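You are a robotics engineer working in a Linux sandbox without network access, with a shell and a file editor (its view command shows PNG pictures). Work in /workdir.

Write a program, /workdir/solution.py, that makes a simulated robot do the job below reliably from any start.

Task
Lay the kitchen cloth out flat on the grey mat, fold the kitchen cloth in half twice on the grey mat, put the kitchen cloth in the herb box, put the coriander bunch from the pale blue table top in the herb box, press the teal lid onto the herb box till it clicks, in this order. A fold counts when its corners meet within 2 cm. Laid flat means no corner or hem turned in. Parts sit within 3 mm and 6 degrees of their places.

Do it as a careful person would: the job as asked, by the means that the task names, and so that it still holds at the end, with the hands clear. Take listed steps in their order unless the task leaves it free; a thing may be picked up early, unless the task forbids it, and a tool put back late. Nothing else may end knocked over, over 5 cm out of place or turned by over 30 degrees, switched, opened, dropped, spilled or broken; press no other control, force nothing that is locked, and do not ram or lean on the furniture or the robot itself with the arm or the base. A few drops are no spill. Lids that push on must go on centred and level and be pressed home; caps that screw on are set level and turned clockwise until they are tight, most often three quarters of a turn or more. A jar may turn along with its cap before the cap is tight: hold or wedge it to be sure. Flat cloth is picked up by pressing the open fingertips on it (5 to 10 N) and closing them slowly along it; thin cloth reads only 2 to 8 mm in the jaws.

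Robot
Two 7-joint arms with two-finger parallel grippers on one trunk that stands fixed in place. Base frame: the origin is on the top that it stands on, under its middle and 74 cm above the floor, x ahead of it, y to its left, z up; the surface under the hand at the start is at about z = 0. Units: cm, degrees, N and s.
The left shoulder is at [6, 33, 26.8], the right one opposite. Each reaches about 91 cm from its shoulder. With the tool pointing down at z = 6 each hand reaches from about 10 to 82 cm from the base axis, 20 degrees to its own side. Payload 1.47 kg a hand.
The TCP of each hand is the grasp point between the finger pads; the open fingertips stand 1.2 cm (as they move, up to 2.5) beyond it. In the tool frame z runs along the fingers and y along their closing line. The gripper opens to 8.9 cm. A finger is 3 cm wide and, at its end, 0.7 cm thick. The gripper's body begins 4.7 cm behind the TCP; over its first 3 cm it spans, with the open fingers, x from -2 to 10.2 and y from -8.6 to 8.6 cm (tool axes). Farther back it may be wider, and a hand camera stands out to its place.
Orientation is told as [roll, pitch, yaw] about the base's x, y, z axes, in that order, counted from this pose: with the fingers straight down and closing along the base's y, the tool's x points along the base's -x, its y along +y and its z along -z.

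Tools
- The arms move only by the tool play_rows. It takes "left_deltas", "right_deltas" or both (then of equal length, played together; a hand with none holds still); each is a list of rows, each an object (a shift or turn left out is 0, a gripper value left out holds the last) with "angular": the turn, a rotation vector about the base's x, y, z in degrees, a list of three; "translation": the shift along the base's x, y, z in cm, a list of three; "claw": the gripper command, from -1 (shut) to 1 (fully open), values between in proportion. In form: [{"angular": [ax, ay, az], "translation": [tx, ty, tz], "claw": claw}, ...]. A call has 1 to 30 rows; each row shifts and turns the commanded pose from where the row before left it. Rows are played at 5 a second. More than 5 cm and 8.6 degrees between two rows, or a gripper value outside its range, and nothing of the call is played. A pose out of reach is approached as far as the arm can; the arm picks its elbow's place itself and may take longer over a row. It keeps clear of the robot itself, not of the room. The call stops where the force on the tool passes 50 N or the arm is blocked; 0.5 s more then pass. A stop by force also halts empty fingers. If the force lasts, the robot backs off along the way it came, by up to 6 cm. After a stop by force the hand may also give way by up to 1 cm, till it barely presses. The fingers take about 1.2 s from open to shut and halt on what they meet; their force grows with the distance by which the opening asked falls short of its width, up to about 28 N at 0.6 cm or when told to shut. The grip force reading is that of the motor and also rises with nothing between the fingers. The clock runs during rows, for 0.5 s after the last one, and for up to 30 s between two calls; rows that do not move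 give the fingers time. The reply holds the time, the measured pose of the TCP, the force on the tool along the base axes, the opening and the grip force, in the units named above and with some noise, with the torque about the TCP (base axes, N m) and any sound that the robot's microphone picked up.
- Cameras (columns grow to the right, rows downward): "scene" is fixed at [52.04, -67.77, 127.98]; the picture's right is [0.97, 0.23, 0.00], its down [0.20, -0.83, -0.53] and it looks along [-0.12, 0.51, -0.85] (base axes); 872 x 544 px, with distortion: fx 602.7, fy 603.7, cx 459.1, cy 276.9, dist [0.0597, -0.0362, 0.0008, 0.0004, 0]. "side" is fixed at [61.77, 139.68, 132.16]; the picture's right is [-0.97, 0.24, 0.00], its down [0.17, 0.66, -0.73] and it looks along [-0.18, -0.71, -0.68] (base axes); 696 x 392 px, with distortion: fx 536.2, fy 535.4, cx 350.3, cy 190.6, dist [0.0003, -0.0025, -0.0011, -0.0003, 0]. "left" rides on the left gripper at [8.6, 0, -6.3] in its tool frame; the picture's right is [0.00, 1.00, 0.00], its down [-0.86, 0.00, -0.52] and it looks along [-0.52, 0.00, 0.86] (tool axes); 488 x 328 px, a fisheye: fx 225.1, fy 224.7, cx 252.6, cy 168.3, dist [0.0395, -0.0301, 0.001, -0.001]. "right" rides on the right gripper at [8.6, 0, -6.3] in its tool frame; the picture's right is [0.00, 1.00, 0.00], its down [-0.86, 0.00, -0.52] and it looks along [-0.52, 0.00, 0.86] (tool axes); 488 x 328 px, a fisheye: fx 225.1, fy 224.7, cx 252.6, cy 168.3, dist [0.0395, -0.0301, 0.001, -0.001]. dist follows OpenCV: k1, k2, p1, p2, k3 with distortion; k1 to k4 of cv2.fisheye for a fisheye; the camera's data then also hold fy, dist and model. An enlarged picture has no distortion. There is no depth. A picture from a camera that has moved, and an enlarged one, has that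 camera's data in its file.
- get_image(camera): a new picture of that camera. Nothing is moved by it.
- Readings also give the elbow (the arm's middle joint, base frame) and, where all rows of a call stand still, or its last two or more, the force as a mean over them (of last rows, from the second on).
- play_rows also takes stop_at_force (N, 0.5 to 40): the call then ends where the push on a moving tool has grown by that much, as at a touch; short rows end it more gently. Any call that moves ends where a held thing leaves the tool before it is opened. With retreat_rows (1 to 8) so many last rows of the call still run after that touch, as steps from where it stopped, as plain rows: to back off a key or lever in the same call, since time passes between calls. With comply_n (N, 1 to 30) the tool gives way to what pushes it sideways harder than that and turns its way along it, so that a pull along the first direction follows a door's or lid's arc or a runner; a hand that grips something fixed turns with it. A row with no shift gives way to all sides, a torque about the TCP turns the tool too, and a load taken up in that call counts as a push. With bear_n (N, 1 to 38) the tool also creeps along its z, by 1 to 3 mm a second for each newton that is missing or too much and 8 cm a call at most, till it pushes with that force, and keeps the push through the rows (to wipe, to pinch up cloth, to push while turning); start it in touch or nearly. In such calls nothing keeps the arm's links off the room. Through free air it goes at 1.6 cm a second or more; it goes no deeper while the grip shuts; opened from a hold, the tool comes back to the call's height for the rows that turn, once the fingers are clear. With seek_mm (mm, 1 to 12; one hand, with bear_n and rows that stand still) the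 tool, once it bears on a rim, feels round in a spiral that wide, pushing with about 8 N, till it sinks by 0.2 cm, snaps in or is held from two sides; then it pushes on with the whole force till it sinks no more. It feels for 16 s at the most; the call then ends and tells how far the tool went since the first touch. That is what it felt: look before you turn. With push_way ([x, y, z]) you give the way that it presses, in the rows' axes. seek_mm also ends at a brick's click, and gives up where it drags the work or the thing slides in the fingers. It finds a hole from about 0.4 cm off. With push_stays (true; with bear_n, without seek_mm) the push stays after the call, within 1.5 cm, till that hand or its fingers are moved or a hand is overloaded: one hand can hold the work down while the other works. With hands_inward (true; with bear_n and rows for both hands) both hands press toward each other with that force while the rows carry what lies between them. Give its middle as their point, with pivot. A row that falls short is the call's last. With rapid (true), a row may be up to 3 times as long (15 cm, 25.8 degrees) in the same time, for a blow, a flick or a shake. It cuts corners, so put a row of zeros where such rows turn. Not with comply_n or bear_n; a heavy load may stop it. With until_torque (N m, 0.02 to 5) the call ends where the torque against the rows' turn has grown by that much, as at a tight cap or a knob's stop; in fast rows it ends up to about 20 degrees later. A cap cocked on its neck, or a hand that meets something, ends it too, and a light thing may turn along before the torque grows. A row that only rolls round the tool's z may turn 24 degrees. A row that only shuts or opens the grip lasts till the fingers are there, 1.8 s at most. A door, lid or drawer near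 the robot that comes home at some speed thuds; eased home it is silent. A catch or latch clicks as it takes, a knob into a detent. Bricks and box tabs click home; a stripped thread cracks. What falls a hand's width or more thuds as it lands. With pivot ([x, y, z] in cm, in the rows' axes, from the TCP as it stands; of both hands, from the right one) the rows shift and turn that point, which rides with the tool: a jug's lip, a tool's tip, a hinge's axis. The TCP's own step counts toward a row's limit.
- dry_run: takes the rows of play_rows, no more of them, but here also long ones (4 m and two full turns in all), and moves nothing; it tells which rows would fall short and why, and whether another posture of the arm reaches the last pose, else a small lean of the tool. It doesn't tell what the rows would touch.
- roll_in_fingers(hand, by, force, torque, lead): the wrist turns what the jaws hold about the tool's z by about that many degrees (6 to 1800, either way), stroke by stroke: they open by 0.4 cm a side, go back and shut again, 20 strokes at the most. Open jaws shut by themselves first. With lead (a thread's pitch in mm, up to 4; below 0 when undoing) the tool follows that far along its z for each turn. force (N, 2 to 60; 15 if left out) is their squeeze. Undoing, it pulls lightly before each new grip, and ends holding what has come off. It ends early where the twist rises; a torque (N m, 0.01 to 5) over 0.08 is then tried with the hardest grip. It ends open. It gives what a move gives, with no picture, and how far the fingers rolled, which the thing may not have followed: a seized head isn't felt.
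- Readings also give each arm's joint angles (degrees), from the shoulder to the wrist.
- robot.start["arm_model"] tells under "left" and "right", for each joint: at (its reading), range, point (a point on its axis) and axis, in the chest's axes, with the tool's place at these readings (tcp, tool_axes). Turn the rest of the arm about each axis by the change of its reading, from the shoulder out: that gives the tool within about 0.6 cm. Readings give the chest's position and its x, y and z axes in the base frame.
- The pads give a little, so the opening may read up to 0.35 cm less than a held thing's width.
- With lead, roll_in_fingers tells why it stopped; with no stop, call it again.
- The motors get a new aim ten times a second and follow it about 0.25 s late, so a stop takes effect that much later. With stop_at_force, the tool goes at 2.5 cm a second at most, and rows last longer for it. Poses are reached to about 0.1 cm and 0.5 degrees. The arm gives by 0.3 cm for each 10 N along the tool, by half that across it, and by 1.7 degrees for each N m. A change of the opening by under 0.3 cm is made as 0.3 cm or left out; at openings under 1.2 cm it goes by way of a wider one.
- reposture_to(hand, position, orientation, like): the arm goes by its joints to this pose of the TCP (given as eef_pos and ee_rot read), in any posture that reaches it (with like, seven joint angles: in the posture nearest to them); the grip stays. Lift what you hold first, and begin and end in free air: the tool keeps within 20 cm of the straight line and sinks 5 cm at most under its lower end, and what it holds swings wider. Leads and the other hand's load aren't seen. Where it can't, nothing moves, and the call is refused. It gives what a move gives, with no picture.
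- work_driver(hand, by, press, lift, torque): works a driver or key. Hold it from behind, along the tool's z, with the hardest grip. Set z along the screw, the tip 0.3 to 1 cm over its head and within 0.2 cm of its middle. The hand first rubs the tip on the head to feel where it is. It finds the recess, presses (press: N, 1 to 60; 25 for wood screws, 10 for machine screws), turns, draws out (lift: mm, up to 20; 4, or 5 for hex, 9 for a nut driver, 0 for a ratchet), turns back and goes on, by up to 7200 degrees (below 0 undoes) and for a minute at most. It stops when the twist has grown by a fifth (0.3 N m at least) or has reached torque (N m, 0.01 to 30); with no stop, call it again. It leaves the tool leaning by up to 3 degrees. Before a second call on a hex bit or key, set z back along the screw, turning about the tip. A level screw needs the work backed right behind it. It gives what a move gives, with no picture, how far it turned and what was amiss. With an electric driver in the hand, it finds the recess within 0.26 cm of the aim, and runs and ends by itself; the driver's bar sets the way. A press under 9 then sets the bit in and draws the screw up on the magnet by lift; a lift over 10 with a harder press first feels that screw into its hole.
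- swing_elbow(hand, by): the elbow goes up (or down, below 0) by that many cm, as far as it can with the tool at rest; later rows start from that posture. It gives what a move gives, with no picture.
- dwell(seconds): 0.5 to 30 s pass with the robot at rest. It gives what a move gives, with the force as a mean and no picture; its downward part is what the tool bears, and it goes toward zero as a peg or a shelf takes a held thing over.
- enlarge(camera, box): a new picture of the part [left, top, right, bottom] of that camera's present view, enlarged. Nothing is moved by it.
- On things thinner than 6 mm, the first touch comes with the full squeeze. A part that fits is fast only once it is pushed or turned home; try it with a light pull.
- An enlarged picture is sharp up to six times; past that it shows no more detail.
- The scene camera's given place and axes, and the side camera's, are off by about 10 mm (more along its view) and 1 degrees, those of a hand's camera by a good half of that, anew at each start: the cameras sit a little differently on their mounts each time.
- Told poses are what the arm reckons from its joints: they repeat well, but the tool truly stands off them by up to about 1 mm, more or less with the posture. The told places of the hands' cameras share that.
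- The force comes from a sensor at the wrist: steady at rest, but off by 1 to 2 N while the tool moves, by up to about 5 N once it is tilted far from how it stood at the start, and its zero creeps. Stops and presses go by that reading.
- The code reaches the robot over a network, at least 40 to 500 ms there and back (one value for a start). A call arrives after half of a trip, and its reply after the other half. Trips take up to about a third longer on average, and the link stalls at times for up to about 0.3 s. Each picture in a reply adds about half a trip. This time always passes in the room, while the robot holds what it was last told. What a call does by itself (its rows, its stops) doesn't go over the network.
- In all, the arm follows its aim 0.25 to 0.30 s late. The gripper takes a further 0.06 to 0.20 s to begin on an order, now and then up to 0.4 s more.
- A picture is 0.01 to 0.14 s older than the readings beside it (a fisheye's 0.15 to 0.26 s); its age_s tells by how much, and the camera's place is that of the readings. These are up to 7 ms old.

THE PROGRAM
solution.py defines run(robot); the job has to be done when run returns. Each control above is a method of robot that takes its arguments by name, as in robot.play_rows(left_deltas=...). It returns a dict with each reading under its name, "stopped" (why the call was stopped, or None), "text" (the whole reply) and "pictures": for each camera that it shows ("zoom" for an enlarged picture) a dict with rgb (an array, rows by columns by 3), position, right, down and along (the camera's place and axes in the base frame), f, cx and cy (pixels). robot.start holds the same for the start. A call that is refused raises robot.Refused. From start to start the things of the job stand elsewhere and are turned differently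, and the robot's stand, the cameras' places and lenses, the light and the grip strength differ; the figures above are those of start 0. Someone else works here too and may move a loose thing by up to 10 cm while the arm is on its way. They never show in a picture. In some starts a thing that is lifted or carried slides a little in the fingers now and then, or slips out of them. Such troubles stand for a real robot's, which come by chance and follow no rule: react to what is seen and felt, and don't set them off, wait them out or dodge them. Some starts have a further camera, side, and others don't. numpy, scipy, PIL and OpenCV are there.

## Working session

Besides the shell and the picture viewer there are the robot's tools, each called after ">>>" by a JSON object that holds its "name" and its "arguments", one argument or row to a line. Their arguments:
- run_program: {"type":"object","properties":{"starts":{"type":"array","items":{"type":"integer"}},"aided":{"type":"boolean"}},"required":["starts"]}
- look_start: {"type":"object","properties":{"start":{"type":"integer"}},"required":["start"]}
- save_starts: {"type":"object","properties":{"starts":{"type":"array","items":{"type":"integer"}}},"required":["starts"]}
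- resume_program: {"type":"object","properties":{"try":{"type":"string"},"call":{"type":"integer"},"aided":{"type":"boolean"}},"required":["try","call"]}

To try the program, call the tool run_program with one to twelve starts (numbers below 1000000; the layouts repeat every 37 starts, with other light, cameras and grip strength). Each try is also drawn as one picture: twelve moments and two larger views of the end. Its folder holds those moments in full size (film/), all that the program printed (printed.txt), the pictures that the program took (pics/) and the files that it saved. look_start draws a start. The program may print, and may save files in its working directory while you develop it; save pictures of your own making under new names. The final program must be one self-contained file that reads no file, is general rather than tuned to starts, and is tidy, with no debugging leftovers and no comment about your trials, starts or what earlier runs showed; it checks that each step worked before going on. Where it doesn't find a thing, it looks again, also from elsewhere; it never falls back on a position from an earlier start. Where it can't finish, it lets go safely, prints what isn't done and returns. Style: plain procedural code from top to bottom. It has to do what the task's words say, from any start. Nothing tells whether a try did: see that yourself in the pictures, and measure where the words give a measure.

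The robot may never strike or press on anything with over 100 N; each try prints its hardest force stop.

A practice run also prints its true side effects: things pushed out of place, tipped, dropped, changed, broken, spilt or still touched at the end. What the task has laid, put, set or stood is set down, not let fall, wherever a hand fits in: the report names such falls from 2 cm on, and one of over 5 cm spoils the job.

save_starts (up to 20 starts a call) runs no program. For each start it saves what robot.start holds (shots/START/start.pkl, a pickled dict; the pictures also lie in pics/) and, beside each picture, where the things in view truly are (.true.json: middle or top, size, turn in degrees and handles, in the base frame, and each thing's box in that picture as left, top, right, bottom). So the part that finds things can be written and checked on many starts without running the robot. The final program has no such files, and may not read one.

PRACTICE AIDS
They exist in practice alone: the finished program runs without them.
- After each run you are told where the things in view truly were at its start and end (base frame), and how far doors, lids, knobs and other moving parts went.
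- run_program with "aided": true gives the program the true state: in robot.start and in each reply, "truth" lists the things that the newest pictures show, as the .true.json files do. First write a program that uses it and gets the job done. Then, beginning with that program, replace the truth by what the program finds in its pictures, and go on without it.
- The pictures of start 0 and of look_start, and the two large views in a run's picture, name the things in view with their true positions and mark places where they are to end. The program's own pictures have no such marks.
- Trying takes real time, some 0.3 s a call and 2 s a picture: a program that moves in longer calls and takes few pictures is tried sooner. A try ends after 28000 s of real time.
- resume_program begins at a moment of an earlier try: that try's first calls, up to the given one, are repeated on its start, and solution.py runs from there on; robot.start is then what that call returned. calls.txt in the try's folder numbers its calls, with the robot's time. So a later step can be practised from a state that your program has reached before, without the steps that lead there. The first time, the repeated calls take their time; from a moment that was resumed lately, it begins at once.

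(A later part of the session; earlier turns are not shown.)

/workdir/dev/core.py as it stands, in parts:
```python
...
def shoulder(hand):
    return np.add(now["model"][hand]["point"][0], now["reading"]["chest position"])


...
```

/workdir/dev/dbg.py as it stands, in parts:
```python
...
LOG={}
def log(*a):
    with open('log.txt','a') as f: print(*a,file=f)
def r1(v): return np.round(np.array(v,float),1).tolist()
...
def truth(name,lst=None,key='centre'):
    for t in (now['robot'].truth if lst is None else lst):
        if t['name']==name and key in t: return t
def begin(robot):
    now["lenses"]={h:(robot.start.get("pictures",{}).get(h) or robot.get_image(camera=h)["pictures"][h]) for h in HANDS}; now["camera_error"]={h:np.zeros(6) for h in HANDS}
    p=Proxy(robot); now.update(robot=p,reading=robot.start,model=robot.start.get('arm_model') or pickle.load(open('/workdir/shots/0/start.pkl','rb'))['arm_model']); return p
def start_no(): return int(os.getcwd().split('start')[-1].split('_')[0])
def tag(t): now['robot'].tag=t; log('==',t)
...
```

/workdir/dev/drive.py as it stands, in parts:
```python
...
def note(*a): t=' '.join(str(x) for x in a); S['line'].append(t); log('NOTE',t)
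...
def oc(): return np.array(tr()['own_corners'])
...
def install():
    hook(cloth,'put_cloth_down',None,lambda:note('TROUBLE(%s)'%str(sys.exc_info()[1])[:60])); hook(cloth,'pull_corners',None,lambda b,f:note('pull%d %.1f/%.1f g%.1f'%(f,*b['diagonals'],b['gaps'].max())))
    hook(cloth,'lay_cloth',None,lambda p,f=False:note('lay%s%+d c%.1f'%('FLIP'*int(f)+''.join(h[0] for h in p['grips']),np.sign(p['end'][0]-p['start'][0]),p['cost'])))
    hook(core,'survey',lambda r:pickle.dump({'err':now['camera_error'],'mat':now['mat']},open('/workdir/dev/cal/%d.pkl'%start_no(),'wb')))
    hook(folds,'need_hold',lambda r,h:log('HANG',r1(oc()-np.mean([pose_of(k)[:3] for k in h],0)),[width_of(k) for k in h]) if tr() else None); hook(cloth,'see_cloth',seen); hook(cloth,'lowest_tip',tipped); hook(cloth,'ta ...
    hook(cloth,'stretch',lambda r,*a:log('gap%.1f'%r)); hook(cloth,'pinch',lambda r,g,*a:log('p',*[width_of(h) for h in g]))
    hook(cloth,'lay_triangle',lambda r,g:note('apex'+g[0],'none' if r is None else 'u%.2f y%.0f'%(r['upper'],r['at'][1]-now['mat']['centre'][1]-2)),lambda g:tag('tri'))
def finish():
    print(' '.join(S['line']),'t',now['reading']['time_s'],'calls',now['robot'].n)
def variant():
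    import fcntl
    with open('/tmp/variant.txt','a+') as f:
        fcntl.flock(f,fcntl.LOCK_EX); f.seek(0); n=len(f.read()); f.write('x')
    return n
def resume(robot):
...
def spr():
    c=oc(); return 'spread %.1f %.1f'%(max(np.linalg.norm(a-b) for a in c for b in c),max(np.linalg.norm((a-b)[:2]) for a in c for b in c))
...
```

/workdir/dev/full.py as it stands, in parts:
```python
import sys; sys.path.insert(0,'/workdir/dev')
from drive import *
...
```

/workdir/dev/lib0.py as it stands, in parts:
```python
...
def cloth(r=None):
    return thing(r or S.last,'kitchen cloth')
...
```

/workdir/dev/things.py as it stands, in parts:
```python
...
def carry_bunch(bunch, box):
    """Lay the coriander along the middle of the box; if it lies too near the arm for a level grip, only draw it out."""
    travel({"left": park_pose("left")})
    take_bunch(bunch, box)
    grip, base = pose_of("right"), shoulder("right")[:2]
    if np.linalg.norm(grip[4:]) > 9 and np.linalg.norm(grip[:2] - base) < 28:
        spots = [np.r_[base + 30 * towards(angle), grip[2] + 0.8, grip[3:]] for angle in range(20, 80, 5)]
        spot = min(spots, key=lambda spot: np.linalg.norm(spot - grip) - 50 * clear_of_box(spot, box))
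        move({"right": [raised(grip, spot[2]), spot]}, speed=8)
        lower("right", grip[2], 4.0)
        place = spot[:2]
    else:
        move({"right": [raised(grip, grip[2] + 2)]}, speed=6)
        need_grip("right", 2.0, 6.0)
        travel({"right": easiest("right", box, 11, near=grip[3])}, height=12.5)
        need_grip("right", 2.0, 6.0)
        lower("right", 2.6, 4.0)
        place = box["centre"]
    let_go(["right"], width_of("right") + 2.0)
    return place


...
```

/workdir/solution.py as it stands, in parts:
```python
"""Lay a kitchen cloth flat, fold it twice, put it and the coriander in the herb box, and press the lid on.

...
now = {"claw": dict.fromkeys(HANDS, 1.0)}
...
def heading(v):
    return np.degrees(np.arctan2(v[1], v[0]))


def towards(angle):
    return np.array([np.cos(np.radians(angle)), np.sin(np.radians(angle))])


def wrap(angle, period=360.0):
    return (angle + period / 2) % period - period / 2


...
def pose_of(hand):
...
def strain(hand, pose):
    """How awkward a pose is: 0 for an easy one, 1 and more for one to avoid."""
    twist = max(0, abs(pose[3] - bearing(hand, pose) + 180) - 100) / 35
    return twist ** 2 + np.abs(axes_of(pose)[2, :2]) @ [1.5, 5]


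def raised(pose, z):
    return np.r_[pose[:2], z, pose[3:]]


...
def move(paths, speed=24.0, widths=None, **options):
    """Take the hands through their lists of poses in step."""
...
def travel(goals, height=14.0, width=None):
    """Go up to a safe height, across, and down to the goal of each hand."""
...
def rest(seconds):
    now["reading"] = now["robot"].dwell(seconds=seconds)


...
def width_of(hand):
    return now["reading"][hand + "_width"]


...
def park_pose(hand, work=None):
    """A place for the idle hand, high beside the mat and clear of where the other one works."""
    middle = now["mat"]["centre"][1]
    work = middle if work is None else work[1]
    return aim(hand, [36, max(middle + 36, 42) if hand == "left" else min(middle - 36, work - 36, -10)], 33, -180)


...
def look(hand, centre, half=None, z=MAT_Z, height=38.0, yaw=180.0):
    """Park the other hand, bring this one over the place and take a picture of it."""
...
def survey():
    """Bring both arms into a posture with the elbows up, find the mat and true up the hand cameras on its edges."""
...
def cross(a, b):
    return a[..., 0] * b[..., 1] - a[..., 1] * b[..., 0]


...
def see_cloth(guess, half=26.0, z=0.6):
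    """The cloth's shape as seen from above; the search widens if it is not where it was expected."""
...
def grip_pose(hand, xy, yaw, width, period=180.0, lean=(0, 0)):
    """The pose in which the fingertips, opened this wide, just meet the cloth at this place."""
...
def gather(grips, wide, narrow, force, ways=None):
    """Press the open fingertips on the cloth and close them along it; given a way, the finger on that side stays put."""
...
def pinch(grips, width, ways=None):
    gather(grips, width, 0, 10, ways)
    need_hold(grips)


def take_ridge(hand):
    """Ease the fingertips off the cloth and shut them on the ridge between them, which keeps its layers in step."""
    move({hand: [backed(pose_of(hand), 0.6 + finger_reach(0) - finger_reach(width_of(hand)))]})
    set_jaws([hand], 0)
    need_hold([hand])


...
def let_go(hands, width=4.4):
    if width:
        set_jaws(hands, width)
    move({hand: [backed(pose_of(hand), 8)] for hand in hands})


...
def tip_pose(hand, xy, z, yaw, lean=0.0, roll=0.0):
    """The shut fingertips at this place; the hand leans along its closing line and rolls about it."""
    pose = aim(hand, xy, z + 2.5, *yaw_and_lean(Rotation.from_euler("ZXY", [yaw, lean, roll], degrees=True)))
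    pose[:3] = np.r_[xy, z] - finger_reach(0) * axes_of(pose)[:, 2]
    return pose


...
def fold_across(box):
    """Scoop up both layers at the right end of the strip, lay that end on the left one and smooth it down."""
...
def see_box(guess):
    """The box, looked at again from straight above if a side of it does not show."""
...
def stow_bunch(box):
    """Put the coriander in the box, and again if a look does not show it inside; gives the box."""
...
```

View /tmp/m.png

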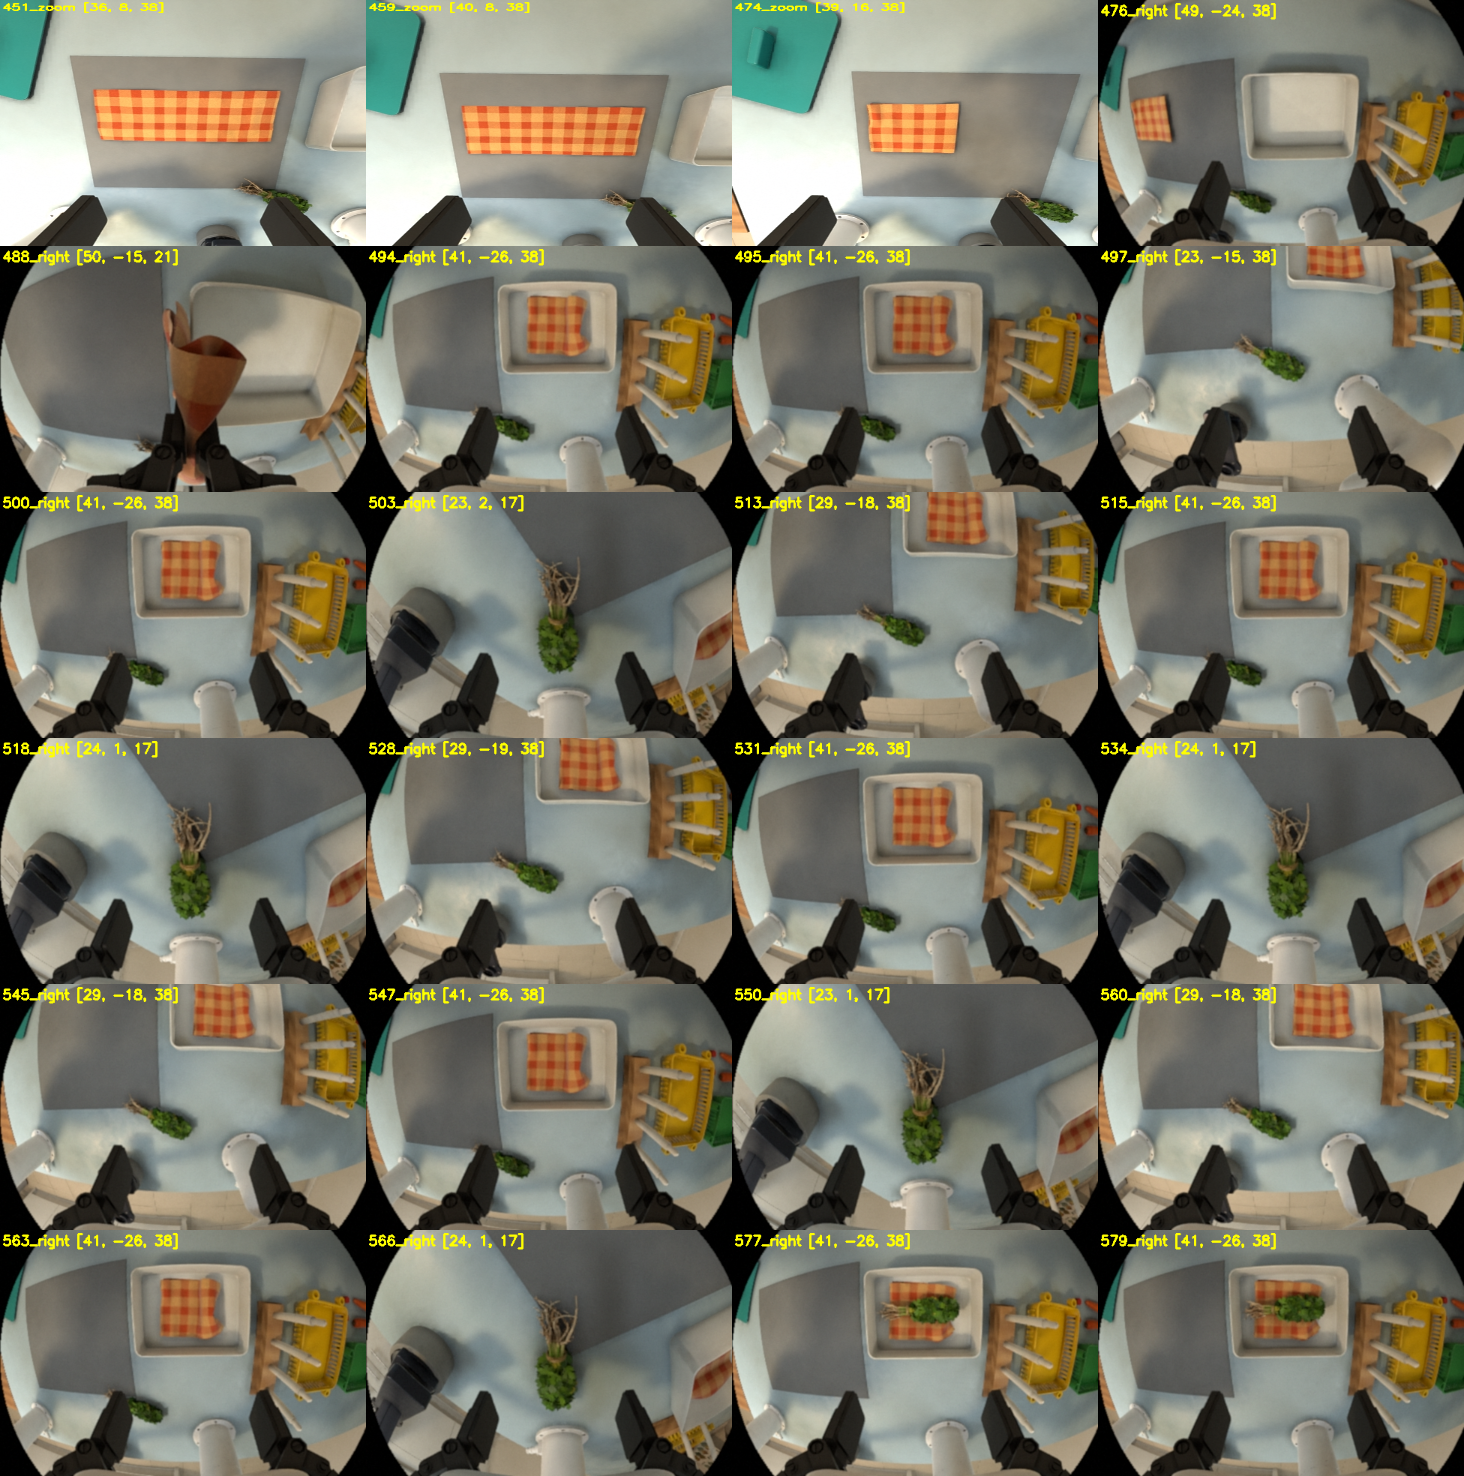

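```bash
cd /workdir/runs; cat > /workdir/dev/ba.py <<'E'
import cv2,glob,numpy as np,json,sys
sys.path.insert(0,'/workdir/dev')
from core import *
def load(f):
    j=json.load(open(f[:-3]+'json')); p={k:(np.array(v) if isinstance(v,list) else v) for k,v in j.items()}; p['rgb']=cv2.imread(f)[:,:,::-1]; return p
run=sys.argv[1]; ims=[]
for d in sorted(glob.glob(f'/workdir/runs/{run}_start*')):
    fs=sorted(glob.glob(d+'/pics/*.png'),key=lambda f:int(f.split('/')[-1].split('_')[0])); k=max(i for i,f in enumerate(fs) if 'zoom' in f)
    a=cv2.imread(fs[k]); h,w=a.shape[:2]
    later=[f for f in fs[k+1:]]
    hang=next(i for i,f in enumerate(later) if json.load(open(f[:-3]+'json'))['position'][2]<28)
    b=cv2.imread(later[hang]); c=cv2.imread(later[hang+1])
    a=a[h//5:h*4//5,w//6:w*4//6]; a=cv2.resize(a,(int(a.shape[1]*240/a.shape[0]),240)); a=cv2.resize(a,(260,240))
    b=cv2.resize(b[50:290,150:350],(200,240)); c=cv2.resize(c[35:195,160:350],(285,240),interpolation=cv2.INTER_CUBIC)
    im=np.hstack([a,b,c]); cv2.putText(im,d[-3:],(3,22),0,.8,(0,255,255),2); ims.append(im)
if len(ims)%2: ims.append(ims[0]*0)
cv2.imwrite('/tmp/m.png',np.vstack([np.hstack(ims[i:i+2]) for i in range(0,len(ims),2)]))
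E
python3 /workdir/dev/ba.py 192
```

```text
(no output)
```

View /tmp/m.png

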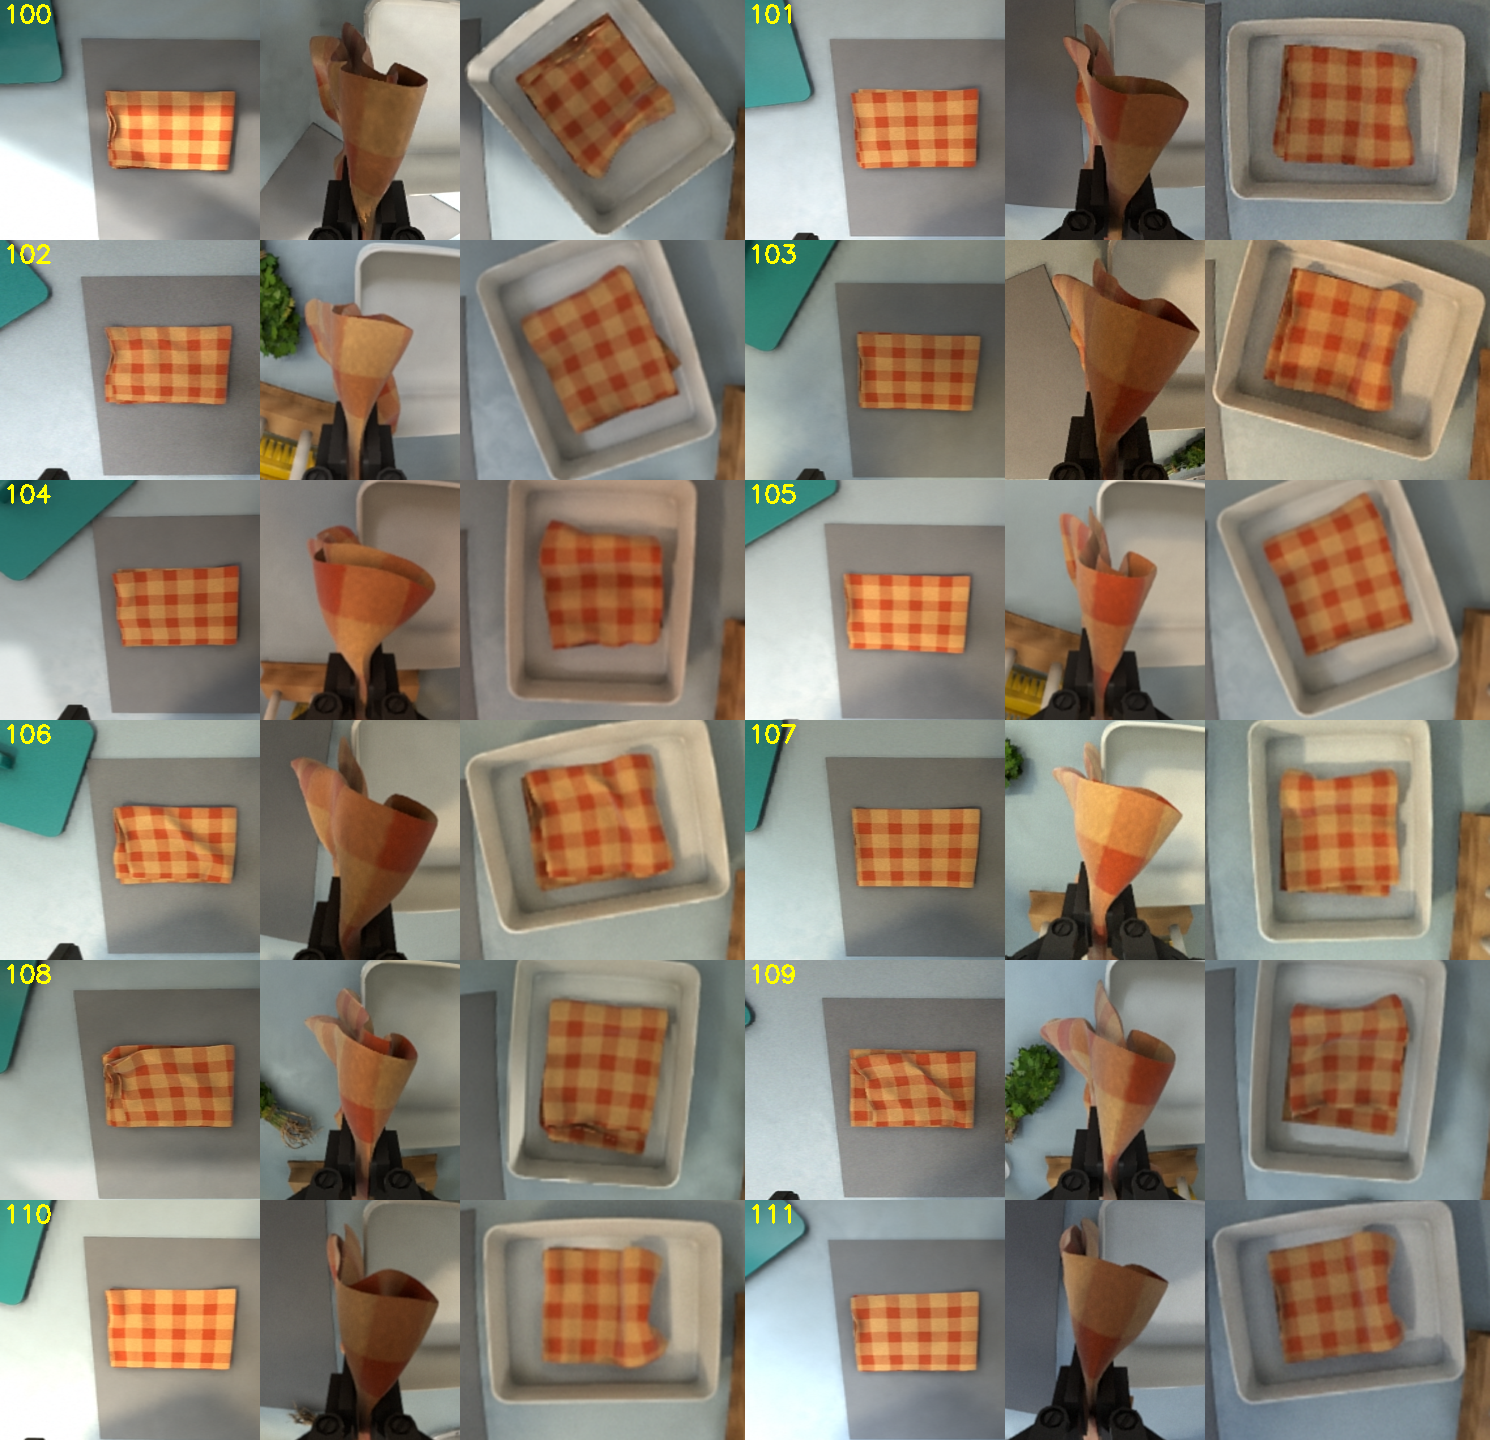

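```bash
cd /workdir/dev; sed -n 500,604p cloth.py; cat e_over.py full.py; sed -n 60,94p core.py
```

```text
def open_out(shape):
    """Get the corners of a long edge of the heap into the hands, by way of its diagonal, and lay it out from them."""
    holder, passes, free = pick_up(shape), 0, "left"
    for _ in range(5):
        hold_diagonal(holder, passes)
        tip = lay_triangle(free)
        holder, passes, held = other(free), int(tip is not None), pose_of(other(free))
        if tip and (tip["at"][1] - now["mat"]["centre"][1] - 2) * INWARD[free] < 0:
            short, long = (towards(heading(tip["inward"]) + turn * INWARD[free]) for turn in (-45, 45))
            way = unit(short + 0.15 * long)
            plan = min((plan_lay({holder: held, free: grip}, {free: way}, -1)
                        for grip in corner_grips(free, tip["at"] + 0.3 * short + 1.3 * long + PINCH * way, way)),
                       key=lambda plan: plan["cost"])
            if plan["cost"] < 8:
                return lay_cloth(plan)
        move({holder: [raised(held, 22), aim(holder, (held[:2] + 2 * hang_place()) / 3, 46, held[3])], free: [park_pose(free)]})
        free = holder if tip else free
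    raise Trouble("no corner of the cloth comes to lie bare")


def implied_tips(shape):
    """Tips at the corners that the sides of a nearly open cloth point to, which stand in for corners that are turned in."""
    box = shape["box"]
    if shape["area"] < 0.75 * np.prod(CLOTH_SIZE):
        return []
    outline = np.vstack([np.linspace(a, b, int(10 * np.linalg.norm(b - a)), endpoint=False)
                         for a, b in zip(box["corners"], np.roll(box["corners"], -1, axis=0))])
    tips = find_tips(shape["view"], shape["mask"], outline)
    gaps = [np.linalg.norm(shape["outline"] - tip["at"], axis=1).min() for tip in tips]
    return [dict(tip, clean=0.6 * tip["clean"] * np.exp(-(gap / 3) ** 2)) for tip, gap in zip(tips, gaps)]


def best_edge(shape, flip):
    """The best plan to lay the cloth anew, turned over or not, from the bare corners of a long edge; None if there is none."""
    best, most = None, 0.0
    for tips, way in itertools.product(itertools.permutations(shape["tips"] + implied_tips(shape), 2), (-1, 1)):
        line = tips[0]["at"] - tips[1]["at"]
        clean = min(0.4, *(tip["clean"] for tip in tips))
        slant = max(abs(wrap(heading(tip["inward"]) - heading(line) - way * angle)) for tip, angle in zip(tips, (135, 45)))
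        if abs(np.linalg.norm(line) - CLOTH_SIZE[0] + 1) > 2.5 or slant > 25 or clean < 0.08:
            continue
        ways = {hand: tip["inward"] for hand, tip in zip(HANDS, tips)}
        for grips in itertools.product(*(corner_grips(hand, tip["at"] + 7.8 * ways[hand], ways[hand])
                                         for hand, tip in zip(HANDS, tips))):
            plan = plan_lay(dict(zip(HANDS, grips)), ways, -way if flip else way)
            merit = clean / (1 + plan["cost"] / 2)
            if plan["cost"] < 6 and merit > most:
                best, most = plan, merit
    return best


def on_mat(box, slant):
    """Whether the cloth's sides lie on the mat, the long ones along y within this slant."""
    mat = now["mat"]
    inside = np.abs((box["corners"] - mat["centre"]) @ frame_of(mat["angle"]).T) < mat["size"] / 2 + 0.7
    return inside.all() and abs(wrap(box["angle"] - 90, 180)) < slant


def lies_open(shape, slack):
    """Whether the cloth lies spread out on the mat, with its size right within the slack."""
    return (np.all(np.abs(shape["box"]["size"] - CLOTH_SIZE) < slack + 0.2) and on_mat(shape["box"], 15)
            and shape["area"] > np.prod(np.subtract(CLOTH_SIZE, slack)))


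def smooth_corners(box, pair, widths, pull=0.0):
    """Stroke two corners outward, each by its width; the pull draws the cloth between them out as well."""
    frame, grips, ways, strokes = frame_of(box["angle"]), {}, {}, {}
    for hand, index in zip(HANDS, sorted(pair, key=lambda index: -box["corners"][index, 1])):
        corner, strokes[hand] = box["corners"][index], widths[index]
        way = ways[hand] = unit(np.sign((corner - box["centre"]) @ frame.T) @ frame)
        lean = aim(hand, corner - (5 - widths[index] / 2) * way, 3, heading(way) - 90)[4:]
        grips[hand] = grip_pose(hand, corner - 6 * way, heading(way) - 90, 0, lean=lean)
    come_down(grips, 0)
    spread(ways, strokes, pull)
    let_go(HANDS, None)


def pull_corners(box, first):
    """Smooth two opposite corners, and draw the diagonal between them out to its length."""
    smooth_corners(box, (first, first + 2), 6.0 * (box["gaps"] > 0.45), np.clip(DIAGONAL + 0.2 - box["diagonals"][first], 0, 3.5) / 2)


def flatten(guess):
    """Work the cloth out until it lies flat and square on the mat; a corner that stays turned under is brought to the top."""
    lays, pulled = 0, []
    while now["reading"]["time_s"] < PATIENCE:
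        shape = see_cloth(guess)
        box, guess = shape["box"], now["mat"]["centre"]
        tuck, nearly = box["gaps"].max(), lies_open(shape, 2.5)
        faults = DIAGONAL - box["diagonals"] + np.maximum(box["gaps"][:2], box["gaps"][2:])
        if lies_open(shape, 0.5) and tuck < TUCK and np.ptp(box["diagonals"]) < 1.0 + 0.4 * len(pulled):
            return shape
        try:
            if nearly and len(pulled) < 4 and tuck < max(TUCK, pulled[-1] - 0.25 if pulled else 3.0):
                pulled.append(tuck)
                pull_corners(box, faults.argmax() if tuck < TUCK else box["gaps"].argmax() % 2)
                continue
            flip = nearly and tuck >= TUCK and (len(pulled) > 0 or lays > 2)
            plan = best_edge(shape, flip) if lays < 7 and shape["area"] > 0.57 * np.prod(CLOTH_SIZE) else None
            lays, pulled = lays + 1 if plan else 0, []
            lay_cloth(plan, flip) if plan else open_out(shape)
        except Trouble:
            put_cloth_down()
    raise Trouble("the cloth does not come to lie flat")
import sys; sys.path.insert(0,'/workdir/dev')
from drive import *
V=[((3.6,2),),((4.4,0),),((4.4,4),)]
def run(robot):
    m=resume(robot); LOG['cap']=50; k=variant(); v=V[k%len(V)]; note(v)
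    rel=lambda: r1(oc()-np.r_[S['mid'],0])
    hook(cloth,'pinch',lambda *a:note('w',width_of('left'),rel()))
    hook(folds,'smooth_end',lambda *a:note(spr(),rel()),lambda *a:note('pre',rel()))
    try:
        box=cloth.see_cloth(m)['box']; S['mid']=box['centre']
        if k==0:
            cloth.smooth_corners(box,np.argsort(box['corners'][:,0])[:2],[6.0]*4); note('sm',rel()); box=cloth.see_cloth(m)['box']; S['mid']=box['centre']
        folds.fold_across(box,v+v)
        tag('q'); s=cloth.see_cloth(m+[2,8]); note(r1(s['box']['size']),r1(s['size']),'%.0f'%s['area'])
    except Cap: note('CAP')
    except Exception as e: note('EXC',repr(e)[:90]); log(traceback.format_exc())
    finish()
import sys; sys.path.insert(0,'/workdir/dev')
from drive import *
import main,tb
CAP=250
def checked(r,shape,k):
    n=now['robot'].n
    if S.get('chk')==n: return
    S['chk']=n
    if k==1: note('STRIP@%d'%n,r,'%.1f'%max(np.linalg.norm(p) for p in pairs()),r1(shape['size']))
    else: note('Q@%d'%n,r,spr(),r1(shape['box']['size']),r1(shape['size']),'%.0f'%shape['area'])
    log('CORNERS',r1(oc()-oc().mean(0)))
    if k==2: note(str(r1(oc()-oc().mean(0))).replace(' ',''))
def stowed(r,*a): note('BOX@%d'%now['robot'].n,r,spr(),tr()['top_z']); log('CORNERS',r1(oc()-oc().mean(0)))
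def run(robot):
    robot=begin(robot); install(); tb.install2(); LOG['cap']=CAP
    hook(folds,'lies_folded',checked); hook(things,'rim_shows',lambda r,*a:note('rim',r),lambda *a:tag('rim'))
    hook(cloth,'flatten',lambda r,*a:note('FLAT@%d'%now['robot'].n,diag()))
    hook(things,'lies_in_box',stowed,lambda *a:tag('inbox')); hook(things,'stow_bunch',lambda *a:note('IN'))
    hook(cloth,'take_ridge',lambda r,h:note('ridge',width_of(h)))
    hook(folds,'fold_across',lambda *a:S.update(f2=0),lambda b:S.update(f2=1))
    hook(cloth,'pinch',lambda *a:note('w',width_of('left')) if S.get('f2') else None)
    hook(cloth,'smooth_corners',lambda *a:note('sm %.1f'%max(np.linalg.norm(p) for p in pairs())) if S.get('f2') else None)
    hook(things,'close_box',lambda *a:note('CLOSED'))
    try: main.run(robot)
    except Cap: note('CAP')
    except Exception as e: note('EXC',repr(e)[:90]); log(traceback.format_exc())
    S['line']=[x for x in S['line'] if not re.fullmatch(r'e\d',x)]
    finish()

def pose_of(hand):
    reading = now["reading"]
    place = np.array(reading[hand + "_eef_pos"], float)
    yaw, lean = yaw_and_lean(Rotation.from_euler("xyz", reading[hand + "_ee_rot"], degrees=True))
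    wrist = reading[hand + "_joint angles"][6] * np.sign(now["model"][hand]["axis"][6][2])
    guess = bearing(hand, place) + wrist - 180
    return np.r_[place, guess + wrap(yaw - guess), lean]


def span(hand, pose):
    fingers = axes_of(pose)[:, 2]
    arm = pose[:3] - WRIST * fingers - shoulder(hand)
    return np.linalg.norm(arm - 7.6 * unit(arm - fingers * (arm @ fingers)))


def aim(hand, xy, z, yaw, lean=(0, 0), period=360.0):
    middle = bearing(hand, xy) - 180
    pose = np.r_[xy[0], xy[1], z, middle + wrap(yaw - middle, period), lean]
    outward = towards(bearing(hand, xy))
    for _ in range(45):
        length = span(hand, pose)
        if 20 < length < 61:
            break
        pose[4:] += outward if length >= 61 else -outward
    return pose


def arm_balls(hand, pose):
    """Balls (x, y, z, radius) that cover the hand and the forearm, with the elbow up."""
    axes, base = axes_of(pose), shoulder(hand)
    arm = pose[:3] - WRIST * axes[:, 2] - base
    wrist = arm - 7.6 * unit(arm - axes[:, 2] * (arm @ axes[:, 2]))
    length = np.linalg.norm(wrist)
    along = np.clip((length ** 2 + 29.8 ** 2 - 35.1 ** 2) / (2 * length), -29.8, 29.8)
```

```bash
cd /workdir/dev; cat > e_st2.py <<'E'
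import sys; sys.path.insert(0,'/workdir/dev')
from drive import *
def stow(piece,box,wide,tilt,last,opening):
    hand='right'
    inward=towards(90+wrap(piece['angle']-90,180))
    place=piece['centre']+((wide-2.3 if tilt is None else wide-1.3)-piece['size'][0]/2)*inward
    way=towards(box['angle']); way*=np.sign(way@(now['mat']['centre']-[16,0]-box['centre']))
    def loc(t):
        c=oc(); d=c[:,:2]-box['centre']; note(t,str(r1(np.c_[d@way,cross(way,d),c[:,2]])).replace(' ',''))
    extra=0 if tilt is None else 2.0
    def plan(turn):
        g=grip_pose(hand,place,heading(inward)+turn,wide,360,(tilt or 0)*inward)
        p=[tip_pose(hand,box['centre']+run*way,z,heading(way)+turn) for run,z in ((13,23),(13,16.6+extra),(11,12.8+extra),(5,9.5),(2-extra,6),(last,1.6))]
        return sum(strain(hand,q) for q in (g,p[1],p[-1]))+abs(g[3]-p[0][3])/400,g,p
    _,g,path=min((plan(t) for t in (90,-90)),key=lambda q:q[0])
    travel({'left':park_pose('left',box['centre'])})
    if tilt is None: cloth.gather({hand:g},wide,3.2,7,{hand:inward}); cloth.take_ridge(hand)
    else: cloth.pinch({hand:g},wide,{hand:inward})
    note('w',width_of(hand),spr())
    move({hand:[raised(pose_of(hand),23)]},speed=14); move({hand:path[:2]},speed=14); rest(1); loc('\nhang')
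    move({hand:path[2:4]},speed=5); loc('\nrim')
    move({hand:path[4:]},stop_at_force=8); loc('\ndown')
    move({hand:[path[-1]-[*(opening/2*way),1.0,0,0,0]]},widths={hand:opening},speed=2.5)
    let_go([hand],None); loc('\nend')
V=[(8.9,None,-1.7,6.0),(8.9,None,-4.0,4.0),(5.0,3,-5.5,3.0)]
def run(robot):
    if start_no()!=4:
        robot=begin(robot); install()
        try:
            survey(); box=things.see_box(now['mat']['centre']+[12,-32]); LOG['cap']=robot.n+32; things.stow_bunch(box)
        except Cap: note('CAP')
        return finish()
    m=resume(robot); LOG['cap']=60; v=V[variant()%len(V)]; note(v)
    try:
        sh=cloth.see_cloth(m); folds.fold_across(sh['box']); tag('q'); sh=cloth.see_cloth(m+[3,8]); note(spr())
        t=truth('herb box',key='centre'); box={'centre':np.array([46.3,-16.2]),'angle':164}
        stow(sh['box'],box,*v); tag('end'); look('right',box['centre'],14,2); note('\nEND',spr())
    except Cap: note('CAP')
    except Exception as e: note('EXC',repr(e)[:90]); log(traceback.format_exc())
    finish()
E
cp e_st2.py ../solution.py; rm -f /tmp/variant.txt
```

```text
(no output)
```

>>> {"name": "run_program", "arguments": {
  "starts": [110],
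  "aided": true
}}

```text
start 110: the program ran to its end; ended at 89 s after 51 calls; force stops 2, the hardest at 64 N; side effects: none; picture: runs/193_start110/film.png
truly, at the start (base frame, cm): kitchen cloth middle [30.5, 40.9, 1.9], its own corners [[29.1, 30.9, 0.1], [35.5, 35.3, 0.1], [31.1, 48.9, 0.1], [20.1, 38.4, 0.1]], 25% lying open; grey mat top [36.4, 8.0, 0.3], turned -90.0 degrees; herb box top [40.9, -26.3, 0.4], turned -90.0 degrees; coriander bunch middle [16.4, -11.3, 1.7], turned 61.0 degrees; herb box middle [40.9, -26.3, 3.5], turned -90.0 degrees; herb box lid middle [57.2, 40.5, 1.8], turned -21.0 degrees
truly, at the end (base frame, cm): kitchen cloth middle [30.5, 40.9, 1.9], its own corners [[29.1, 30.9, 0.1], [35.5, 35.3, 0.1], [31.1, 48.9, 0.1], [20.1, 38.4, 0.1]], 25% lying open; grey mat top [36.4, 8.0, 0.3], turned -90.0 degrees; herb box top [40.9, -26.3, 0.4], turned -90.0 degrees; coriander bunch middle [16.4, -11.2, 1.7], turned 62.0 degrees; herb box middle [40.9, -26.3, 3.5], turned -90.0 degrees; herb box lid middle [57.2, 40.5, 1.8], turned -21.0 degrees; rack post middle [22.4, -45.0, 10.1], turned -90.0 degrees; rack post middle [28.4, -45.0, 10.1], turned -90.0 degrees; rack post middle [34.4, -45.0, 10.1], turned -90.0 degrees; rack post middle [40.4, -45.0, 10.1], turned -90.0 degrees; post holder middle [31.4, -45.0, 1.8], turned -90.0 degrees
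CAP t 88.9 calls 51
```

>>> {"name": "resume_program", "arguments": {
  "try": "165_start4",
  "call": 99,
  "aided": true
}}

```text
start 4: the program ran to its end; ended at 289 s after 42 calls; force stops 0; side effects: none; picture: runs/194_start4/film.png
truly, at the start (base frame, cm): kitchen cloth middle [23.2, 41.8, 1.7], its own corners [[16.8, 34.8, 0.1], [25.2, 31.7, 0.1], [29.5, 47.7, 0.1], [17.4, 52.8, 0.2]], 32% lying open; grey mat top [36.4, 8.0, 0.3], turned -90.0 degrees; herb box top [47.1, -27.7, 0.4], turned 24.0 degrees; coriander bunch middle [10.6, -13.5, 1.7], turned -72.0 degrees; herb box middle [47.1, -27.7, 3.5], turned 24.0 degrees; herb box lid middle [54.4, 41.9, 1.8], turned -167.0 degrees
truly, at the end (base frame, cm): kitchen cloth middle [45.8, -16.1, 1.1], its own corners [[36.9, -19.5, 1.1], [36.8, -19.2, 0.3], [37.1, -19.2, 0.2], [37.5, -18.9, 0.1]], 21% lying open; grey mat top [36.4, 8.0, 0.3], turned -90.0 degrees; herb box top [49.6, -30.7, 0.4], turned 13.0 degrees; coriander bunch middle [10.6, -13.5, 1.7], turned -72.0 degrees; herb box middle [49.6, -30.7, 3.5], turned 13.0 degrees; herb box lid middle [54.4, 41.9, 1.8], turned -167.0 degrees; rack post middle [40.4, -45.0, 10.1], turned -90.0 degrees; rack post middle [34.4, -45.0, 10.1], turned -90.0 degrees; rack post middle [28.4, -45.0, 10.1], turned -90.0 degrees; rack post middle [22.4, -45.0, 10.1], turned -90.0 degrees; post holder middle [31.4, -45.0, 1.8], turned -90.0 degrees
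(8.9, None, -1.7, 6.0) [0.51] [0.51] [0.28] spread 1.0 0.6 w 0.76 spread 1.0 0.6 
hang [[14.3,6.7,7.7],[13.2,6.1,6.8],[13.1,6.1,6.9],[12.3,5.8,6.6]] 
rim [[6.5,6.8,0.7],[6.0,6.2,0.1],[5.8,6.0,0.1],[5.6,5.7,0.1]] 
down [[8.1,5.9,1.2],[8.3,5.5,0.3],[7.7,5.4,0.2],[7.4,5.0,0.1]] 
end [[8.1,5.8,1.1],[8.3,5.5,0.3],[8.0,5.4,0.2],[7.7,5.0,0.1]] 
END spread 1.3 0.8 t 288.8 calls 40
```

```bash
cd /workdir/dev; sed -i "s/t=truth('herb box',key='centre'); box={'centre':np.array(\[46.3,-16.2\]),'angle':164}/box={'centre':np.array([47.1,-27.7]),'angle':24}/" e_st2.py; cp e_st2.py ../solution.py; rm -f /tmp/variant.txt; grep -v cloth ../runs/193_start110/log.txt | sed -n '30,75p' | cut -c1-260
```

```text
     l n15 [36.0, 43.7, 33.0] [0, 0, 180] F[-0.2, 0.4, 0.1] w8.87 g0.1 q[64, -63, -46, 125, -41, 105, 26] e43.5
     r n15 [42.4, 4.8, 23.8] [0, 15, -27] F[-0.1, 0.0, 0.1] w8.87 g0.2 q[38, 14, 2, 97, 14, 75, -117] e53.88
17 enlarge w60 right 
18 play_rows w68 t42.6 
     l n22 [36.0, 44.1, 33.0] [0, 0, -180] F[-0.3, 0.5, 0.1] w8.87 g0.1 q[63, -63, -46, 125, -41, 105, 26] e43.31
     r n22 [41.7, -23.9, 29.8] [0, 15, 180] F[0.0, 0.1, -0.2] w8.87 g0.1 q[18, -33, -1, 140, -6, 59, 19] e54.18
19 get_image w70 right 
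20 play_rows w74 t45.1 
     l n6 [36.0, 44.1, 33.0] [0, 0, -180] F[-0.1, 0.4, 0.2] w8.87 g0.0 q[63, -63, -46, 125, -42, 105, 26] e43.41
     r n6 [16.6, -15.0, 29.6] [0, 15, 180] F[-0.4, 0.4, 0.0] w8.87 g0.0 q[34, -70, 23, 152, 11, 85, 45] e41.22
21 get_image w75 right 
22 play_rows w78 t47.0 
     l n5 [36.0, 44.0, 33.0] [0, 0, 180] F[-0.1, 0.4, 0.3] w8.87 g0.0 q[64, -63, -46, 124, -41, 105, 26] e43.5
     r n5 [34.4, -26.2, 29.7] [0, 15, 180] F[0.0, 0.1, -0.1] w8.87 g0.1 q[21, -51, -4, 150, -8, 67, 21] e49.51
23 get_image w79 right 
24 play_rows w81 t48.4 
     l n1 [36.0, 44.1, 33.0] [0, 0, 180] F[-0.3, 0.3, 0.2] w8.87 g0.0 q[63, -63, -46, 124, -41, 105, 26] e43.29
25 play_rows w85 t51.2 
     r n11 [18.2, -7.0, 11.8] [1, -8, -119] F[-0.1, -0.1, 0.0] w8.87 g0.1 q[51, -20, 14, 155, 6, 53, -1] e56.1
26 get_image w86 right 
27 play_rows w87 t52.5 
     r n3 [16.7, -10.3, 8.2] [0, -9, -116] F[-0.2, 0.2, 0.0] w7.48 g0.1 q[52, -22, 13, 163, 7, 47, -5] e55.92
28 play_rows w90 t55.5 stop_at_force=6
     r n2 [16.3, -11.2, 2.3] [0, -9, -116] F[-0.3, 0.0, 0.3] w7.48 g0.0 q[51, -10, 15, 168, 6, 31, -4] e56.5
29 play_rows w93 t57.1 
     r n1 [16.3, -11.3, 2.4] [0, -9, -116] F[1.8, -2.7, 3.3] w5.59 g2.4 q[51, -11, 15, 168, 6, 32, -4] e56.49
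30 play_rows w95 t58.8 
     r n1 [16.3, -11.5, 2.6] [0, -9, -116] F[1.3, -10.2, 13.5] w4.52 g25.3 q[51, -11, 15, 168, 6, 32, -3] e56.5
31 play_rows w97 t60.2 
     r n5 [16.3, -11.2, 2.7] [1, -13, -118] F[0.1, -1.6, 0.7] w4.49 g24.4 q[50, -8, 16, 164, 3, 37, 0] e56.52
     STOP stopped in row 4 (right hand): the force on the tool passed its limit at 61 N (the readings are from after the stop); the commanded pose is now the me
     stops so far: 1, the hardest at 61 N
32 play_rows w99 t61.0 stop_at_force=3.0
     r n1 [16.3, -11.2, 2.8] [1, -13, -118] F[0.1, 0.0, -0.2] w4.49 g24.0 q[50, -8, 16, 164, 3, 38, 0] e56.51
     stops so far: 1, the hardest at 61 N
33 play_rows w102 t62.4 
     r n1 [16.3, -11.2, 2.8] [1, -13, -118] F[-0.1, 0.1, 0.1] w7.45 g0.2 q[50, -8, 16, 164, 3, 38, 0] e56.51
     stops so far: 1, the hardest at 61 N
34 play_rows w105 t64.3 
     r n7 [16.3, -11.2, 19.0] [1, -13, -118] F[0.1, 0.4, 0.1] w7.45 g0.0 q[51, -34, 13, 152, 6, 75, -4] e53.9
     stops so far: 1, the hardest at 61 N
35 play_rows w108 t67.2 
     l n11 [36.0, 44.1, 33.0] [0, 0, 180] F[-0.1, 0.5, 0.0] w8.87 g0.0 q[63, -63, -46, 124, -41, 105, 26] e43.49
     r n11 [21.9, -18.6, 29.7] [0, 14, 180] F[0.0, 0.2, 0.0] w8.87 g0.1 q[31, -67, 13, 154, 4, 81, 38] e42.81
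     stops so far: 1, the hardest at 61 N
36 get_image w110 right 
```

View /workdir/runs/193_start110/film.png

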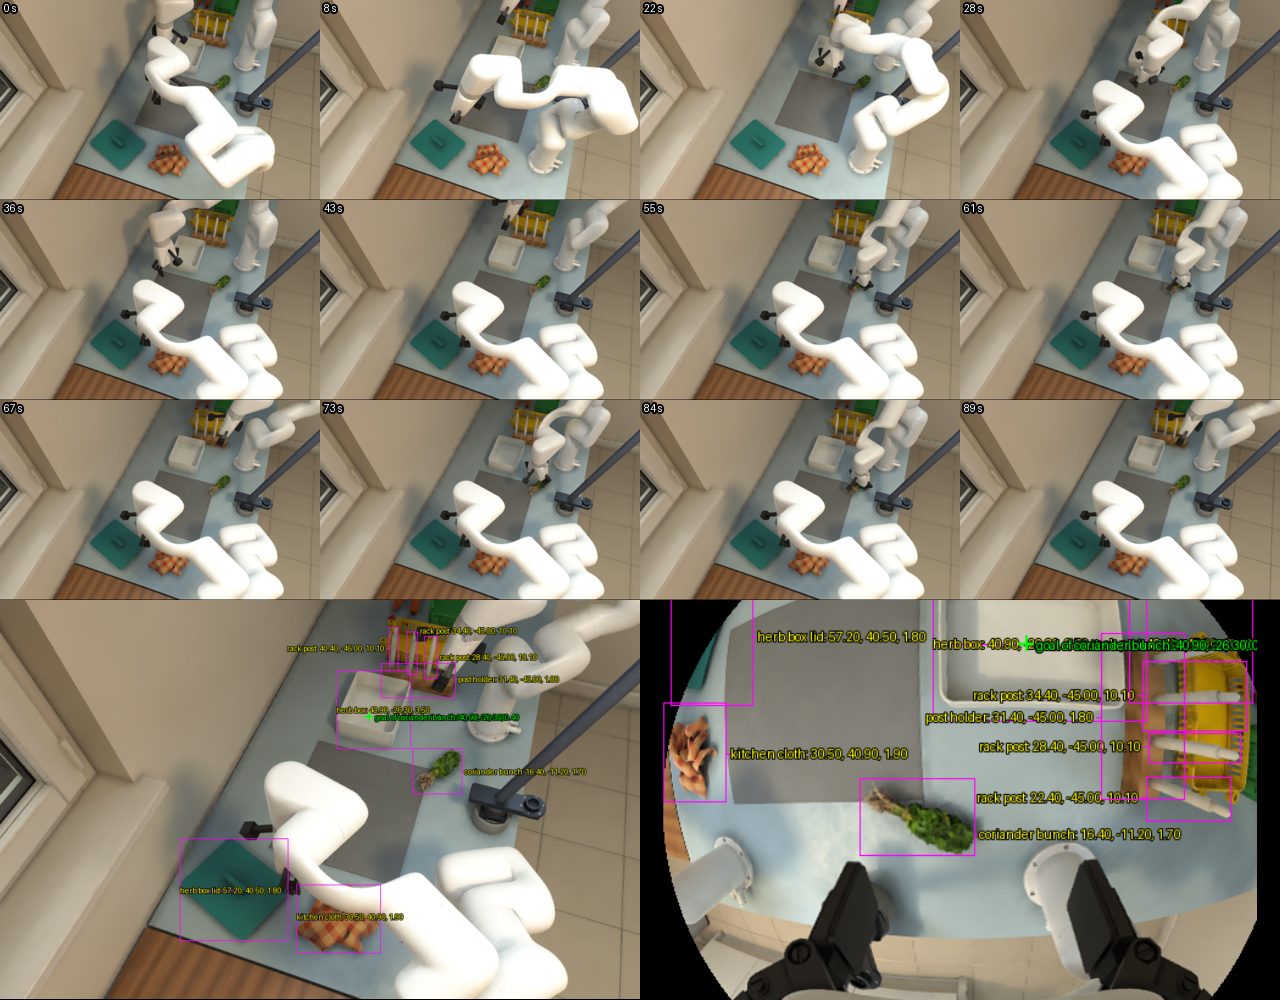

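```bash
cd /workdir/dev; python3 - <<'E'
s=open('things.py').read()
s=s.replace('grip[2] + 0.8, grip[3:]] for angle','grip[2] + 1.8, grip[3:]] for angle')
s=s.replace('''        move({"right": [raised(grip, spot[2]), spot]}, speed=8)
''','''        move({"right": [raised(grip, spot[2])]}, speed=6)
        move({"right": [spot]}, stop_at_force=8)
''')
open('things.py','w').write(s)
E
```

```text
(no output)
```

>>> {"name": "resume_program", "arguments": {
  "try": "165_start4",
  "call": 99,
  "aided": true
}}

```text
start 4: the program ran to its end; ended at 293 s after 42 calls; force stops 0; side effects: none; picture: runs/195_start4/film.png
truly, at the start (base frame, cm): kitchen cloth middle [23.2, 41.8, 1.7], its own corners [[16.8, 34.8, 0.1], [25.2, 31.7, 0.1], [29.5, 47.7, 0.1], [17.4, 52.8, 0.2]], 32% lying open; grey mat top [36.4, 8.0, 0.3], turned -90.0 degrees; herb box top [47.1, -27.7, 0.4], turned 24.0 degrees; coriander bunch middle [10.6, -13.5, 1.7], turned -72.0 degrees; herb box middle [47.1, -27.7, 3.5], turned 24.0 degrees; herb box lid middle [54.4, 41.9, 1.8], turned -167.0 degrees
truly, at the end (base frame, cm): kitchen cloth middle [47.0, -28.1, 1.0], its own corners [[42.7, -36.9, 1.6], [42.4, -36.9, 0.8], [42.6, -36.7, 0.7], [42.6, -36.6, 0.5]], 26% lying open; grey mat top [36.4, 8.0, 0.3], turned -90.0 degrees; herb box top [47.1, -27.7, 0.4], turned 24.0 degrees; coriander bunch middle [10.6, -13.5, 1.7], turned -72.0 degrees; herb box middle [47.1, -27.7, 3.5], turned 24.0 degrees; herb box lid middle [54.4, 41.9, 1.8], turned -167.0 degrees; rack post middle [40.4, -45.0, 10.1], turned -90.0 degrees; rack post middle [34.4, -45.0, 10.1], turned -90.0 degrees; rack post middle [28.4, -45.0, 10.1], turned -90.0 degrees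; rack post middle [22.4, -45.0, 10.1], turned -90.0 degrees; post holder middle [31.4, -45.0, 1.8], turned -90.0 degrees; yellow basket middle [33.4, -59.5, 3.1], turned 0.0 degrees
(8.9, None, -1.7, 6.0) [0.51] [0.51] [0.28] spread 1.1 0.6 w 0.72 spread 1.0 0.4 
hang [[14.5,6.8,7.7],[13.3,6.2,7.0],[13.2,6.0,6.9],[12.3,5.8,6.7]] 
rim [[13.6,7.1,6.9],[13.0,6.7,5.6],[13.1,6.4,5.4],[12.7,6.3,4.8]] 
down [[7.8,6.6,1.6],[7.9,6.5,0.8],[7.8,6.4,0.7],[7.7,6.3,0.5]] 
end [[7.8,6.6,1.6],[8.0,6.5,0.8],[7.8,6.4,0.7],[7.7,6.3,0.5]] 
END spread 1.1 0.4 t 292.7 calls 40
```

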